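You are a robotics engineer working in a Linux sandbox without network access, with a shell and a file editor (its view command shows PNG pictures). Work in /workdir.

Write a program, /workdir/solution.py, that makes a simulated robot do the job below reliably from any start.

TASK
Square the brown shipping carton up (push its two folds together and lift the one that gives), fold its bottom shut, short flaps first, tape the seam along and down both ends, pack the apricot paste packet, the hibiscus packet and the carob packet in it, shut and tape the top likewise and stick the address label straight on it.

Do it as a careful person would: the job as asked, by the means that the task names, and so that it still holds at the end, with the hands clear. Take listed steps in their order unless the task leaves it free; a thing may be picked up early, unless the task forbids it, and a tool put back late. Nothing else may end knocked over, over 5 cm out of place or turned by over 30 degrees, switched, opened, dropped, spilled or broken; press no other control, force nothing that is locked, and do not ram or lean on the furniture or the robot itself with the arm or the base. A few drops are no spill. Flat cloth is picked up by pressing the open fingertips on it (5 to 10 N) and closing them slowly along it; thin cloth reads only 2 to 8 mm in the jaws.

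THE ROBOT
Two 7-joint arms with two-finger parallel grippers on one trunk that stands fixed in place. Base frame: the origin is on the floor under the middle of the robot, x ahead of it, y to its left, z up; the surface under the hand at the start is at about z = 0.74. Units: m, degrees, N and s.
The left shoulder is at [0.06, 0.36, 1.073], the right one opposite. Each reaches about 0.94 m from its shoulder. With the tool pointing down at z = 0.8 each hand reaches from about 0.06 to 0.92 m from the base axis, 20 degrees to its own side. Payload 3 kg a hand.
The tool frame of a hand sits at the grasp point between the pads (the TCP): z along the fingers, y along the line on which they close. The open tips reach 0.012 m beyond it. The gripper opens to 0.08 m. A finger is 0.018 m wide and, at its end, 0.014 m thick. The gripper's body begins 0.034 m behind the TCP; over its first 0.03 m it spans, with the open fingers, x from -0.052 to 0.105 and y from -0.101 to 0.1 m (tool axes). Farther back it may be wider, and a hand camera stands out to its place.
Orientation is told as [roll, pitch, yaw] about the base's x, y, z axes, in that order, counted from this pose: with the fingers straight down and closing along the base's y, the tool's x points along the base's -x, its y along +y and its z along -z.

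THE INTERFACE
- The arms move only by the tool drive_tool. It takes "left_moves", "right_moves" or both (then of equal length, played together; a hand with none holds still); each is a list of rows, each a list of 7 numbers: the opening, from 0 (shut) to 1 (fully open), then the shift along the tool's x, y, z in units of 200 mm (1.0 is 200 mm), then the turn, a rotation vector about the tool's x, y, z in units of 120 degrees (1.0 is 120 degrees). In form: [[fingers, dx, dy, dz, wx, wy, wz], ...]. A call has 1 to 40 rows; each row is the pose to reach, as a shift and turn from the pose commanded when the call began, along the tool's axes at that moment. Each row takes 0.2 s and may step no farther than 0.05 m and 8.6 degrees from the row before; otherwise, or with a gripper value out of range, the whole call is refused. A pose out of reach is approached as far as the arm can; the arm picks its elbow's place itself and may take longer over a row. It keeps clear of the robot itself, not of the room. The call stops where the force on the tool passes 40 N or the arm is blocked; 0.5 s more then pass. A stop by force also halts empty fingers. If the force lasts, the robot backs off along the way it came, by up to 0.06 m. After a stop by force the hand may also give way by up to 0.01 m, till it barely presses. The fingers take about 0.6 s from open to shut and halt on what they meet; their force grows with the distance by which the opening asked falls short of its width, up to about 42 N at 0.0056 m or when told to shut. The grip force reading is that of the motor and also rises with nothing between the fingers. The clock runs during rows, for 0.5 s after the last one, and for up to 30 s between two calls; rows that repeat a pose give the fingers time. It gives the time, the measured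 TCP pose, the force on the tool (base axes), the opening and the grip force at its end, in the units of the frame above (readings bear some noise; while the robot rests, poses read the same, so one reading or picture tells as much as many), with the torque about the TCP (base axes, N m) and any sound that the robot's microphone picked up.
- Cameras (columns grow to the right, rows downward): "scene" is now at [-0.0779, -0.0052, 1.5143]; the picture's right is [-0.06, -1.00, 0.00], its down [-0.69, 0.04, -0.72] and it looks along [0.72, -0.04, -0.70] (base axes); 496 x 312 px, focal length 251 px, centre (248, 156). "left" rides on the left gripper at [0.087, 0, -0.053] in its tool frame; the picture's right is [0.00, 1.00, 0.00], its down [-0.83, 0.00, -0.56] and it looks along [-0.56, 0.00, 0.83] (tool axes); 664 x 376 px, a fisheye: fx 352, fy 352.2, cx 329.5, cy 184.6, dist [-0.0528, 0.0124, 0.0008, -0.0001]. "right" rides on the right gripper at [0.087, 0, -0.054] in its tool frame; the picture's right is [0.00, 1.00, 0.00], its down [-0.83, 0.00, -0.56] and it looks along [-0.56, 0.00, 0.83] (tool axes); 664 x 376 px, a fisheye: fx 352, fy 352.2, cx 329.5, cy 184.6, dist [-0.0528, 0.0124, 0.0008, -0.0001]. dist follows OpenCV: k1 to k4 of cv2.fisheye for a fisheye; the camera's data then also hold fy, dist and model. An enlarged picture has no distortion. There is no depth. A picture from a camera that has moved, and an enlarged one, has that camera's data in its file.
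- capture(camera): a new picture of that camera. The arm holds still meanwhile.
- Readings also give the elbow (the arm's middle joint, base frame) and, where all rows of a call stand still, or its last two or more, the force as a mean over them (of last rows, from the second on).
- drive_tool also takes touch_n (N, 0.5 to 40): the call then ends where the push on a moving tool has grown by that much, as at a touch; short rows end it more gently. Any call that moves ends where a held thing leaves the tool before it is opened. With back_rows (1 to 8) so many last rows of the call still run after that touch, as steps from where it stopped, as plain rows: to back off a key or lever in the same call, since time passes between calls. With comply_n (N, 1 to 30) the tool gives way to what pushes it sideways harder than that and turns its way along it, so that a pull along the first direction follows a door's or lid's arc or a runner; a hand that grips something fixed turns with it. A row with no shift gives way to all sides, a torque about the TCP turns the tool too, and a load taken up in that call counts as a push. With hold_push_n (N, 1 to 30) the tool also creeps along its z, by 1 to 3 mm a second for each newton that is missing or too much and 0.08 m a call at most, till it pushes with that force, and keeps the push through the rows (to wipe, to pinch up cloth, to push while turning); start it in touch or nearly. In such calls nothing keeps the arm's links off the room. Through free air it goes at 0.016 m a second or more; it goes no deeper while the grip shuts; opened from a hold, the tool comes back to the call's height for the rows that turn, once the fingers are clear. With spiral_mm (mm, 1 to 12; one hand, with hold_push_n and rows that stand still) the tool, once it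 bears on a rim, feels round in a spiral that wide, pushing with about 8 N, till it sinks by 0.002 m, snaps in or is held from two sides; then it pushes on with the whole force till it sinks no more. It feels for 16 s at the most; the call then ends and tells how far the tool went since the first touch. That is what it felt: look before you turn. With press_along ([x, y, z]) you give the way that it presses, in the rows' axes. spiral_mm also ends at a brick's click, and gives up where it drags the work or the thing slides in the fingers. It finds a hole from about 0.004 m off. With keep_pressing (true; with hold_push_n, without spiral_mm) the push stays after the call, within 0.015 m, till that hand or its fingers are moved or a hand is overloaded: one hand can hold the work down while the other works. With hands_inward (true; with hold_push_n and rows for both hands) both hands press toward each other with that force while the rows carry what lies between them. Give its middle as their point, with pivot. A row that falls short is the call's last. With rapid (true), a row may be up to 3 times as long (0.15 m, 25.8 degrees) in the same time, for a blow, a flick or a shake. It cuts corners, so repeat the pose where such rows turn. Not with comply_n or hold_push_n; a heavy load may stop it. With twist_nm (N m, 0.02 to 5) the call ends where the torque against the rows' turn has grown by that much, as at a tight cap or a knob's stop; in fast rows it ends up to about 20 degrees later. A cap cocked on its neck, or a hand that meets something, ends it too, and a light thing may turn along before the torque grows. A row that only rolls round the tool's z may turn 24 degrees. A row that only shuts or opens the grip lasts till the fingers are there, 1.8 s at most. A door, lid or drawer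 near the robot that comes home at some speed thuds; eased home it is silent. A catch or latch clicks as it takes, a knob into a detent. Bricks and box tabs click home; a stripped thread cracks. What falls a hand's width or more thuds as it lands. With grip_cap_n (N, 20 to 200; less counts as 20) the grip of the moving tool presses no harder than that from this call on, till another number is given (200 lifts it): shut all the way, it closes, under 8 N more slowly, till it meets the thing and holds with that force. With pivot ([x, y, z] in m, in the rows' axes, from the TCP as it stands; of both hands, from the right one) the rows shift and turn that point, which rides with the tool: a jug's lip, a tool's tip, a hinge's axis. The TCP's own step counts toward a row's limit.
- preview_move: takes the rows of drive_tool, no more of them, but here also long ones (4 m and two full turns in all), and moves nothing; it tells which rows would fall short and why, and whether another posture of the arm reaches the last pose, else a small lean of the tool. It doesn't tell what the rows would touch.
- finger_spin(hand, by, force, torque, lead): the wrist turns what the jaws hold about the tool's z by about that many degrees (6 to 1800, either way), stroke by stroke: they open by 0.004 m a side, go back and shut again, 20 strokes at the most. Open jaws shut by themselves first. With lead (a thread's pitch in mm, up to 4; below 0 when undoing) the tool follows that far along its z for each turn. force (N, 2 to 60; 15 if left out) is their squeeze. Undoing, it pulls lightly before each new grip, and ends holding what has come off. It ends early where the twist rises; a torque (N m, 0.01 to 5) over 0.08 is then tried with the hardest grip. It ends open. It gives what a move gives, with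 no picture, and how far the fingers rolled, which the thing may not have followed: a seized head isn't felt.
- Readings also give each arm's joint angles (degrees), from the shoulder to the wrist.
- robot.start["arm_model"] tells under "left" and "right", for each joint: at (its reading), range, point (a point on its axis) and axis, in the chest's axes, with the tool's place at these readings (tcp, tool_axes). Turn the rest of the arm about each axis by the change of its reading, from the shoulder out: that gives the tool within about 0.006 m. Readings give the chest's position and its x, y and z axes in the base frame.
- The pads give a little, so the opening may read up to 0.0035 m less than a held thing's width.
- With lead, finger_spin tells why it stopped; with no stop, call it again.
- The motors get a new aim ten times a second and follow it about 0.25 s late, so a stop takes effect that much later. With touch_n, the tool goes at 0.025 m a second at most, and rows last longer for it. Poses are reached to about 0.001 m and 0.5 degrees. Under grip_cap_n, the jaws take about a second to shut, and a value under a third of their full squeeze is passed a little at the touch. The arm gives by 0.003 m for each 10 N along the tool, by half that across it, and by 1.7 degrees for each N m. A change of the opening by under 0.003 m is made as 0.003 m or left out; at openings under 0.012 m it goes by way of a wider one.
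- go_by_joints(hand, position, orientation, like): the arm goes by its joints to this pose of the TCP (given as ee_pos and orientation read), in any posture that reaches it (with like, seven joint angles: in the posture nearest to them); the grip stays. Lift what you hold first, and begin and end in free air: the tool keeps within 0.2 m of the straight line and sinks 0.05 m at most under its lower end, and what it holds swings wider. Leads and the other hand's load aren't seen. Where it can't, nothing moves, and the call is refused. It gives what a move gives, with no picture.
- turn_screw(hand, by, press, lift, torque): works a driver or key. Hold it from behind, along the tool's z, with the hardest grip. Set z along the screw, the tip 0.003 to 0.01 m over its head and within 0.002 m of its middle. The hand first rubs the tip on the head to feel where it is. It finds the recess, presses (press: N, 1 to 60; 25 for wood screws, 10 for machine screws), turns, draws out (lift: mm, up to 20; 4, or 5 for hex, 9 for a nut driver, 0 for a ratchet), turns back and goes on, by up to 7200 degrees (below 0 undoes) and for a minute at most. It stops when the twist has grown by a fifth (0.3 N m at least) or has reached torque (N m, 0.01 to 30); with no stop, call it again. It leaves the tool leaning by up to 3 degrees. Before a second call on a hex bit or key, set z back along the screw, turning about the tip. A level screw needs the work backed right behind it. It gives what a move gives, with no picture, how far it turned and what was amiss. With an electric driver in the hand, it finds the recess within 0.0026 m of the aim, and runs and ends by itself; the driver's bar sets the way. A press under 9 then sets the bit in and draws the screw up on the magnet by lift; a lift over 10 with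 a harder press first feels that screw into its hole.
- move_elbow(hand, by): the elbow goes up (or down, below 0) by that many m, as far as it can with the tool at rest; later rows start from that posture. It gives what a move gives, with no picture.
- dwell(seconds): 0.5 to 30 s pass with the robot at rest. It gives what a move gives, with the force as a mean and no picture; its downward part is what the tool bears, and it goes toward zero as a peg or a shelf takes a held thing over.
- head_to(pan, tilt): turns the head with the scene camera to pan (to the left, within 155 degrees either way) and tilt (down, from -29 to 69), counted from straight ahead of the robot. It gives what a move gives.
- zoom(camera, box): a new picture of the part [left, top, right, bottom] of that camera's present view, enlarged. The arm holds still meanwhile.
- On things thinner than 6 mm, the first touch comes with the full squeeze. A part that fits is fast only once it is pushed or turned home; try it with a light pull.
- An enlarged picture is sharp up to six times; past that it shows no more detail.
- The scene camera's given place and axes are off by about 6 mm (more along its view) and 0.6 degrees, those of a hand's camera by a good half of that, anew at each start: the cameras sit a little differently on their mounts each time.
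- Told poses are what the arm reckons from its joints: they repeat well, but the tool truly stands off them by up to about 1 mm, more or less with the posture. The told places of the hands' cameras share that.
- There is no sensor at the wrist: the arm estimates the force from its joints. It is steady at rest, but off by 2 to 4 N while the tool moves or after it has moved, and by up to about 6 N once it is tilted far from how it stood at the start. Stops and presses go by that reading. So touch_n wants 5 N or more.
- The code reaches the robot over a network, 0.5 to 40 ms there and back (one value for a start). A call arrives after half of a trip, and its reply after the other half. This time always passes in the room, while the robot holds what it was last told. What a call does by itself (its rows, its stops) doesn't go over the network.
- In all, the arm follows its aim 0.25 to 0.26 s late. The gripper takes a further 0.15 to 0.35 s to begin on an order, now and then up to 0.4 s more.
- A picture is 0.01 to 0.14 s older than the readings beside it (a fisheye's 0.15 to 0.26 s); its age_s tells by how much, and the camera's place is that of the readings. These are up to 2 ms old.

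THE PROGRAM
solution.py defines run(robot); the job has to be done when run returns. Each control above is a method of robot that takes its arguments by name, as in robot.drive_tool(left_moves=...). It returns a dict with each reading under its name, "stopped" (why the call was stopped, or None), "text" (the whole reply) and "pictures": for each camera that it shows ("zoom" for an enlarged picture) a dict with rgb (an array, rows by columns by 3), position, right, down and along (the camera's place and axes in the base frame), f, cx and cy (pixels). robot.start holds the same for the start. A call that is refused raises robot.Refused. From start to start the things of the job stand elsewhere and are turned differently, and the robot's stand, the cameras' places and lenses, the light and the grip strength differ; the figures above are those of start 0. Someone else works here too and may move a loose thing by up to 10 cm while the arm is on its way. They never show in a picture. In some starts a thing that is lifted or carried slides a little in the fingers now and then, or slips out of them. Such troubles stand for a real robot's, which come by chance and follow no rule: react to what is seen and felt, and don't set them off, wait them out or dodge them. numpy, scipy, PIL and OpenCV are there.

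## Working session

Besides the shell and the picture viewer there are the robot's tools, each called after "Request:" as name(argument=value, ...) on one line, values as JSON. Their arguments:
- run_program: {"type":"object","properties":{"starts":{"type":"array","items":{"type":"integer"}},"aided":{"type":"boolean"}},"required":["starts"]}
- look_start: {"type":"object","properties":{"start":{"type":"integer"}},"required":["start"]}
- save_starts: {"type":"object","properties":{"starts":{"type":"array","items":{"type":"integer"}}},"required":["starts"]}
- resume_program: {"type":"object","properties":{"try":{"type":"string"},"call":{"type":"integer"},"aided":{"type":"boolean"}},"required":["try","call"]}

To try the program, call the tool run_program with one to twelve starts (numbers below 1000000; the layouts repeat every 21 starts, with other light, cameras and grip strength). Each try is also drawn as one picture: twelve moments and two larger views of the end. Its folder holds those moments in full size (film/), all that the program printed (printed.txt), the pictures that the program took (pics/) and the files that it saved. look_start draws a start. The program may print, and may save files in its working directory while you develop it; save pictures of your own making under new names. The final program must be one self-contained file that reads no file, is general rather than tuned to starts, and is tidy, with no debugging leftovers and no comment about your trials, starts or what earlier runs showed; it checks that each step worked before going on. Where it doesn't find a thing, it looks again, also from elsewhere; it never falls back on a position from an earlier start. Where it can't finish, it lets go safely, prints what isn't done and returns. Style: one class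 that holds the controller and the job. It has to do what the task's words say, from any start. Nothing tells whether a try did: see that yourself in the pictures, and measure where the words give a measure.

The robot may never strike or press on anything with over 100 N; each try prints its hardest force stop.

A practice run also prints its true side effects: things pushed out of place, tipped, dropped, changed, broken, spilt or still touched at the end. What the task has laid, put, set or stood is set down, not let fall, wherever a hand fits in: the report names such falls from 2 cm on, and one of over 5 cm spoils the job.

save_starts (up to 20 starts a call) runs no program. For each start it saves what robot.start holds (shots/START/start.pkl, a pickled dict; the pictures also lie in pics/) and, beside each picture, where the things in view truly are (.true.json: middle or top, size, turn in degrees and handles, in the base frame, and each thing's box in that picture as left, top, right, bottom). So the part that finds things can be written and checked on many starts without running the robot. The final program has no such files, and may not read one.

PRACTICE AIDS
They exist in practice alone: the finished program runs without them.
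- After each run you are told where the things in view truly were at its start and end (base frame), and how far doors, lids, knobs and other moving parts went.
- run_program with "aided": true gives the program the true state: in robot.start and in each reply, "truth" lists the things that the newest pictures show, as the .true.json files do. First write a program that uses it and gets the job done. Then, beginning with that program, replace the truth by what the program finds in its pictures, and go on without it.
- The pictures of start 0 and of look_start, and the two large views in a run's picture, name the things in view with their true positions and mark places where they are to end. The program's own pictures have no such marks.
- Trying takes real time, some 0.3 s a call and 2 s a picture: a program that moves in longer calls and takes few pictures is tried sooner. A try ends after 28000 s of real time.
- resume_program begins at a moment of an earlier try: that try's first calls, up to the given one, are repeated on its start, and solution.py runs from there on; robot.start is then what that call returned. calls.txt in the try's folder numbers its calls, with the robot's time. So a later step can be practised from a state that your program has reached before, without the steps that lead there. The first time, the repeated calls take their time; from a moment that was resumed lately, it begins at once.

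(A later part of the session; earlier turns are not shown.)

Request:
run_program(starts=[14,12,5,10,4], aided=true)

```text
start 14: the program ran to its end; ended at 187 s after 97 calls; force stops 0; side effects: none; picture: runs/070_start14/film.png
truly, at the start (base frame, m): brown shipping carton middle [0.697, 0.092, 0.742], turned -78.0 degrees; apricot paste packet middle [0.686, 0.349, 0.759], turned 171.0 degrees; brown shipping carton inside top [0.653, 0.083, 0.813], turned -78.0 degrees; hibiscus packet middle [0.699, 0.433, 0.764], turned 171.0 degrees; carob packet middle [0.712, 0.517, 0.762], turned 171.0 degrees; address label middle [0.66, -0.321, 0.815], turned -56.0 degrees; brown shipping carton back bottom flap middle [0.641, -0.062, 0.751], turned to 0.0 degrees (shut 90.0, open 0.0); brown shipping carton back wall middle [0.725, -0.045, 0.751], turned to 178.0 degrees (shut 90.0, open 0.0); label feeder middle [0.681, -0.306, 0.777], turned -56.0 degrees; brown shipping carton front bottom flap middle [0.612, 0.075, 0.742], turned to 0.0 degrees (shut 90.0, open 0.0); brown shipping carton left bottom flap middle [0.609, 0.11, 0.748], turned to 0.0 degrees (shut 90.0, open 0.0); packet tray middle [0.699, 0.433, 0.746], turned 81.0 degrees; brown shipping carton back top flap middle [0.81, -0.027, 0.751], turned to 0.0 degrees (shut 90.0, open 0.0); brown shipping carton left wall middle [0.69, 0.127, 0.748], turned to 2.0 degrees (shut 90.0, open 0.0); brown shipping carton front top flap middle [0.781, 0.11, 0.742], turned to 0.0 degrees (shut 90.0, open 0.0); brown shipping carton left top flap middle [0.77, 0.144, 0.748], turned to 0.0 degrees (shut 90.0, open 0.0)
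truly, at the end (base frame, m): apricot paste packet middle [0.686, 0.349, 0.759], turned 171.0 degrees; brown shipping carton inside top [0.653, 0.083, 0.813], turned -78.0 degrees; hibiscus packet middle [0.699, 0.433, 0.764], turned 171.0 degrees; carob packet middle [0.712, 0.517, 0.762], turned 171.0 degrees; address label middle [0.66, -0.321, 0.815], turned -56.0 degrees; label feeder middle [0.681, -0.306, 0.777], turned -56.0 degrees; packet tray middle [0.699, 0.433, 0.746], turned 81.0 degrees
truly, parts that move: brown shipping carton back bottom flap turns from 90 (shut) to 0 (open) degrees: 0 at the start, 0 to 0 on the way, 0 at the end; brown shipping carton back wall turns from 90 (shut) to 0 (open) degrees: 178 at the start, 178 to 178 on the way, 178 at the end; brown shipping carton front bottom flap turns from 90 (shut) to 0 (open) degrees: 0 at the start, 0 to 0 on the way, 0 at the end; brown shipping carton left bottom flap turns from 90 (shut) to 0 (open) degrees: 0 at the start, 0 to 0 on the way, 0 at the end; brown shipping carton back top flap turns from 90 (shut) to 0 (open) degrees: 0 at the start, 0 to 0 on the way, 0 at the end; brown shipping carton left wall turns from 90 (shut) to 0 (open) degrees: 2 at the start, 2 to 2 on the way, 2 at the end; brown shipping carton front top flap turns from 90 (shut) to 0 (open) degrees: 0 at the start, 0 to 0 on the way, 0 at the end; brown shipping carton left top flap turns from 90 (shut) to 0 (open) degrees: 0 at the start, 0 to 0 on the way, 0 at the end
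The carton is packed, taped and labelled.

start 12: the program ran to its end; ended at 184 s after 99 calls; force stops 0; side effects: none; picture: runs/070_start12/film.png
truly, at the start (base frame, m): brown shipping carton middle [0.715, -0.007, 0.742], turned -110.0 degrees; apricot paste packet middle [0.677, 0.433, 0.759], turned 6.0 degrees; brown shipping carton inside top [0.673, 0.008, 0.813], turned -110.0 degrees; hibiscus packet middle [0.686, 0.349, 0.764], turned 6.0 degrees; carob packet middle [0.695, 0.264, 0.762], turned 6.0 degrees; address label middle [0.648, -0.343, 0.815], turned -91.0 degrees; brown shipping carton back wall middle [0.667, -0.139, 0.751], turned to 178.0 degrees (shut 90.0, open 0.0); brown shipping carton back bottom flap middle [0.586, -0.109, 0.751], turned to 0.0 degrees (shut 90.0, open 0.0); brown shipping carton right bottom flap middle [0.578, -0.143, 0.744], turned to -0.0 degrees (shut 90.0, open 0.0); brown shipping carton back top flap middle [0.748, -0.168, 0.751], turned to 0.0 degrees (shut 90.0, open 0.0); packet tray middle [0.686, 0.349, 0.746], turned -84.0 degrees; label feeder middle [0.674, -0.344, 0.777], turned -91.0 degrees; brown shipping carton front bottom flap middle [0.634, 0.022, 0.742], turned to 0.0 degrees (shut 90.0, open 0.0); brown shipping carton left wall middle [0.727, 0.026, 0.748], turned to 2.0 degrees (shut 90.0, open 0.0); brown shipping carton front top flap middle [0.796, -0.037, 0.742], turned to 0.0 degrees (shut 90.0, open 0.0); brown shipping carton left bottom flap middle [0.65, 0.054, 0.748], turned to 0.0 degrees (shut 90.0, open 0.0)
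truly, at the end (base frame, m): apricot paste packet middle [0.677, 0.433, 0.759], turned 6.0 degrees; brown shipping carton inside top [0.673, 0.008, 0.813], turned -110.0 degrees; hibiscus packet middle [0.686, 0.349, 0.764], turned 6.0 degrees; carob packet middle [0.695, 0.264, 0.762], turned 6.0 degrees; address label middle [0.648, -0.343, 0.815], turned -91.0 degrees; label feeder middle [0.674, -0.344, 0.777], turned -91.0 degrees
truly, parts that move: brown shipping carton back wall turns from 90 (shut) to 0 (open) degrees: 178 at the start, 178 to 178 on the way, 178 at the end; brown shipping carton back bottom flap turns from 90 (shut) to 0 (open) degrees: 0 at the start, 0 to 0 on the way, 0 at the end; brown shipping carton right bottom flap turns from 90 (shut) to 0 (open) degrees: -0 at the start, -0 to -0 on the way, -0 at the end; brown shipping carton back top flap turns from 90 (shut) to 0 (open) degrees: 0 at the start, 0 to 0 on the way, 0 at the end; brown shipping carton front bottom flap turns from 90 (shut) to 0 (open) degrees: 0 at the start, 0 to 0 on the way, 0 at the end; brown shipping carton left wall turns from 90 (shut) to 0 (open) degrees: 2 at the start, 2 to 2 on the way, 2 at the end; brown shipping carton front top flap turns from 90 (shut) to 0 (open) degrees: 0 at the start, 0 to 0 on the way, 0 at the end; brown shipping carton left bottom flap turns from 90 (shut) to 0 (open) degrees: 0 at the start, 0 to 0 on the way, 0 at the end
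The carton is packed, taped and labelled.

start 5: the program ran to its end; ended at 185 s after 94 calls; force stops 0; side effects: none; picture: runs/070_start5/film.png
truly, at the start (base frame, m): brown shipping carton middle [0.738, -0.023, 0.742], turned -84.0 degrees; apricot paste packet middle [0.712, 0.246, 0.759], turned 171.0 degrees; brown shipping carton inside top [0.693, -0.028, 0.813], turned -84.0 degrees; hibiscus packet middle [0.726, 0.33, 0.764], turned 171.0 degrees; carob packet middle [0.739, 0.414, 0.762], turned 171.0 degrees; address label middle [0.686, -0.373, 0.815], turned -62.0 degrees; brown shipping carton back bottom flap middle [0.665, -0.171, 0.751], turned to 0.0 degrees (shut 90.0, open 0.0); brown shipping carton front bottom flap middle [0.652, -0.032, 0.742], turned to 0.0 degrees (shut 90.0, open 0.0); brown shipping carton left bottom flap middle [0.652, 0.003, 0.748], turned to 0.0 degrees (shut 90.0, open 0.0); brown shipping carton back wall middle [0.751, -0.163, 0.751], turned to 178.0 degrees (shut 90.0, open 0.0); brown shipping carton left wall middle [0.734, 0.012, 0.748], turned to 2.0 degrees (shut 90.0, open 0.0); packet tray middle [0.726, 0.33, 0.746], turned 81.0 degrees; label feeder middle [0.709, -0.36, 0.777], turned -62.0 degrees; brown shipping carton back top flap middle [0.837, -0.154, 0.751], turned to 0.0 degrees (shut 90.0, open 0.0); brown shipping carton front top flap middle [0.823, -0.015, 0.742], turned to 0.0 degrees (shut 90.0, open 0.0); brown shipping carton left top flap middle [0.816, 0.02, 0.748], turned to 0.0 degrees (shut 90.0, open 0.0)
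truly, at the end (base frame, m): apricot paste packet middle [0.712, 0.246, 0.759], turned 171.0 degrees; brown shipping carton inside top [0.693, -0.028, 0.813], turned -84.0 degrees; hibiscus packet middle [0.726, 0.33, 0.764], turned 171.0 degrees; carob packet middle [0.739, 0.414, 0.762], turned 171.0 degrees; address label middle [0.686, -0.373, 0.815], turned -62.0 degrees; label feeder middle [0.709, -0.36, 0.777], turned -62.0 degrees
truly, parts that move: brown shipping carton back bottom flap turns from 90 (shut) to 0 (open) degrees: 0 at the start, 0 to 0 on the way, 0 at the end; brown shipping carton front bottom flap turns from 90 (shut) to 0 (open) degrees: 0 at the start, 0 to 0 on the way, 0 at the end; brown shipping carton left bottom flap turns from 90 (shut) to 0 (open) degrees: 0 at the start, 0 to 0 on the way, 0 at the end; brown shipping carton back wall turns from 90 (shut) to 0 (open) degrees: 178 at the start, 178 to 178 on the way, 178 at the end; brown shipping carton left wall turns from 90 (shut) to 0 (open) degrees: 2 at the start, 2 to 2 on the way, 2 at the end; brown shipping carton back top flap turns from 90 (shut) to 0 (open) degrees: 0 at the start, 0 to 0 on the way, 0 at the end; brown shipping carton front top flap turns from 90 (shut) to 0 (open) degrees: 0 at the start, 0 to 0 on the way, 0 at the end; brown shipping carton left top flap turns from 90 (shut) to 0 (open) degrees: 0 at the start, 0 to 0 on the way, 0 at the end
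The carton is packed, taped and labelled.

start 10: the program ran to its end; ended at 188 s after 100 calls; force stops 0; side effects: none; picture: runs/070_start10/film.png
truly, at the start (base frame, m): brown shipping carton middle [0.721, -0.107, 0.742], turned -79.0 degrees; apricot paste packet middle [0.705, 0.312, 0.759], turned -15.0 degrees; brown shipping carton inside top [0.677, -0.115, 0.813], turned -79.0 degrees; hibiscus packet middle [0.682, 0.23, 0.764], turned -15.0 degrees; carob packet middle [0.66, 0.148, 0.762], turned -15.0 degrees; address label middle [0.681, -0.429, 0.815], turned -82.0 degrees; packet tray middle [0.682, 0.23, 0.746], turned -105.0 degrees; brown shipping carton back bottom flap middle [0.662, -0.26, 0.751], turned to 0.0 degrees (shut 90.0, open 0.0); brown shipping carton front bottom flap middle [0.636, -0.123, 0.742], turned to 0.0 degrees (shut 90.0, open 0.0); brown shipping carton left bottom flap middle [0.633, -0.088, 0.748], turned to 0.0 degrees (shut 90.0, open 0.0); brown shipping carton back wall middle [0.747, -0.244, 0.751], turned to 178.0 degrees (shut 90.0, open 0.0); label feeder middle [0.707, -0.425, 0.777], turned -82.0 degrees; brown shipping carton left wall middle [0.714, -0.072, 0.748], turned to 2.0 degrees (shut 90.0, open 0.0); red tape gun middle [0.906, 0.282, 0.769], turned -91.0 degrees; brown shipping carton back top flap middle [0.832, -0.228, 0.751], turned to 0.0 degrees (shut 90.0, open 0.0); brown shipping carton front top flap middle [0.806, -0.09, 0.742], turned to 0.0 degrees (shut 90.0, open 0.0)
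truly, at the end (base frame, m): apricot paste packet middle [0.705, 0.312, 0.759], turned -15.0 degrees; brown shipping carton inside top [0.677, -0.115, 0.813], turned -79.0 degrees; hibiscus packet middle [0.682, 0.23, 0.764], turned -15.0 degrees; carob packet middle [0.66, 0.148, 0.762], turned -15.0 degrees; address label middle [0.681, -0.429, 0.815], turned -82.0 degrees; label feeder middle [0.707, -0.425, 0.777], turned -82.0 degrees; packet tray middle [0.682, 0.23, 0.746], turned -105.0 degrees
truly, parts that move: brown shipping carton back bottom flap turns from 90 (shut) to 0 (open) degrees: 0 at the start, 0 to 0 on the way, 0 at the end; brown shipping carton front bottom flap turns from 90 (shut) to 0 (open) degrees: 0 at the start, 0 to 0 on the way, 0 at the end; brown shipping carton left bottom flap turns from 90 (shut) to 0 (open) degrees: 0 at the start, 0 to 0 on the way, 0 at the end; brown shipping carton back wall turns from 90 (shut) to 0 (open) degrees: 178 at the start, 178 to 178 on the way, 178 at the end; brown shipping carton left wall turns from 90 (shut) to 0 (open) degrees: 2 at the start, 2 to 2 on the way, 2 at the end; brown shipping carton back top flap turns from 90 (shut) to 0 (open) degrees: 0 at the start, 0 to 0 on the way, 0 at the end; brown shipping carton front top flap turns from 90 (shut) to 0 (open) degrees: 0 at the start, 0 to 0 on the way, 0 at the end; brown shipping carton left top flap turns from 90 (shut) to 0 (open) degrees: 0 at the start, 0 to 0 on the way, 0 at the end
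The carton is packed, taped and labelled.

start 4: the program ran to its end; ended at 173 s after 86 calls; force stops 0; side effects: none; picture: runs/070_start4/film.png
truly, at the start (base frame, m): brown shipping carton middle [0.562, 0.435, 0.742], turned -45.0 degrees; apricot paste packet middle [0.277, 0.714, 0.759], turned 42.0 degrees; brown shipping carton inside top [0.53, 0.404, 0.813], turned -45.0 degrees; hibiscus packet middle [0.334, 0.651, 0.764], turned 42.0 degrees; carob packet middle [0.391, 0.588, 0.762], turned 42.0 degrees; address label middle [0.824, 0.167, 0.815], turned -58.0 degrees; brown shipping carton left bottom flap middle [0.479, 0.402, 0.748], turned to 0.0 degrees (shut 90.0, open 0.0); packet tray middle [0.334, 0.651, 0.746], turned -48.0 degrees; brown shipping carton left wall middle [0.537, 0.46, 0.748], turned to 2.0 degrees (shut 90.0, open 0.0); brown shipping carton front bottom flap middle [0.501, 0.374, 0.742], turned to 0.0 degrees (shut 90.0, open 0.0); brown shipping carton left top flap middle [0.595, 0.519, 0.748], turned to 0.0 degrees (shut 90.0, open 0.0); brown shipping carton front top flap middle [0.623, 0.497, 0.742], turned to 0.0 degrees (shut 90.0, open 0.0); red tape gun middle [0.459, 0.831, 0.769], turned -59.0 degrees; brown shipping carton back bottom flap middle [0.6, 0.275, 0.751], turned to 0.0 degrees (shut 90.0, open 0.0); brown shipping carton right bottom flap middle [0.628, 0.253, 0.744], turned to -0.0 degrees (shut 90.0, open 0.0); brown shipping carton back wall middle [0.661, 0.337, 0.751], turned to 178.0 degrees (shut 90.0, open 0.0)
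truly, at the end (base frame, m): apricot paste packet middle [0.277, 0.714, 0.759], turned 42.0 degrees; brown shipping carton inside top [0.53, 0.404, 0.813], turned -45.0 degrees; hibiscus packet middle [0.334, 0.651, 0.764], turned 42.0 degrees; carob packet middle [0.391, 0.588, 0.762], turned 42.0 degrees; address label middle [0.824, 0.167, 0.815], turned -58.0 degrees; packet tray middle [0.334, 0.651, 0.746], turned -48.0 degrees; red tape gun middle [0.468, 0.814, 0.769], turned -57.0 degrees
truly, parts that move: brown shipping carton left bottom flap turns from 90 (shut) to 0 (open) degrees: 0 at the start, 0 to 0 on the way, 0 at the end; brown shipping carton left wall turns from 90 (shut) to 0 (open) degrees: 2 at the start, 2 to 2 on the way, 2 at the end; brown shipping carton front bottom flap turns from 90 (shut) to 0 (open) degrees: 0 at the start, 0 to 0 on the way, 0 at the end; brown shipping carton left top flap turns from 90 (shut) to 0 (open) degrees: 0 at the start, 0 to 0 on the way, 0 at the end; brown shipping carton front top flap turns from 90 (shut) to 0 (open) degrees: 0 at the start, 0 to 0 on the way, 0 at the end; brown shipping carton back bottom flap turns from 90 (shut) to 0 (open) degrees: 0 at the start, 0 to 0 on the way, 0 at the end; brown shipping carton right bottom flap turns from 90 (shut) to 0 (open) degrees: -0 at the start, -0 to -0 on the way, -0 at the end; brown shipping carton back wall turns from 90 (shut) to 0 (open) degrees: 178 at the start, 178 to 178 on the way, 178 at the end
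The carton is packed, taped and labelled.
```

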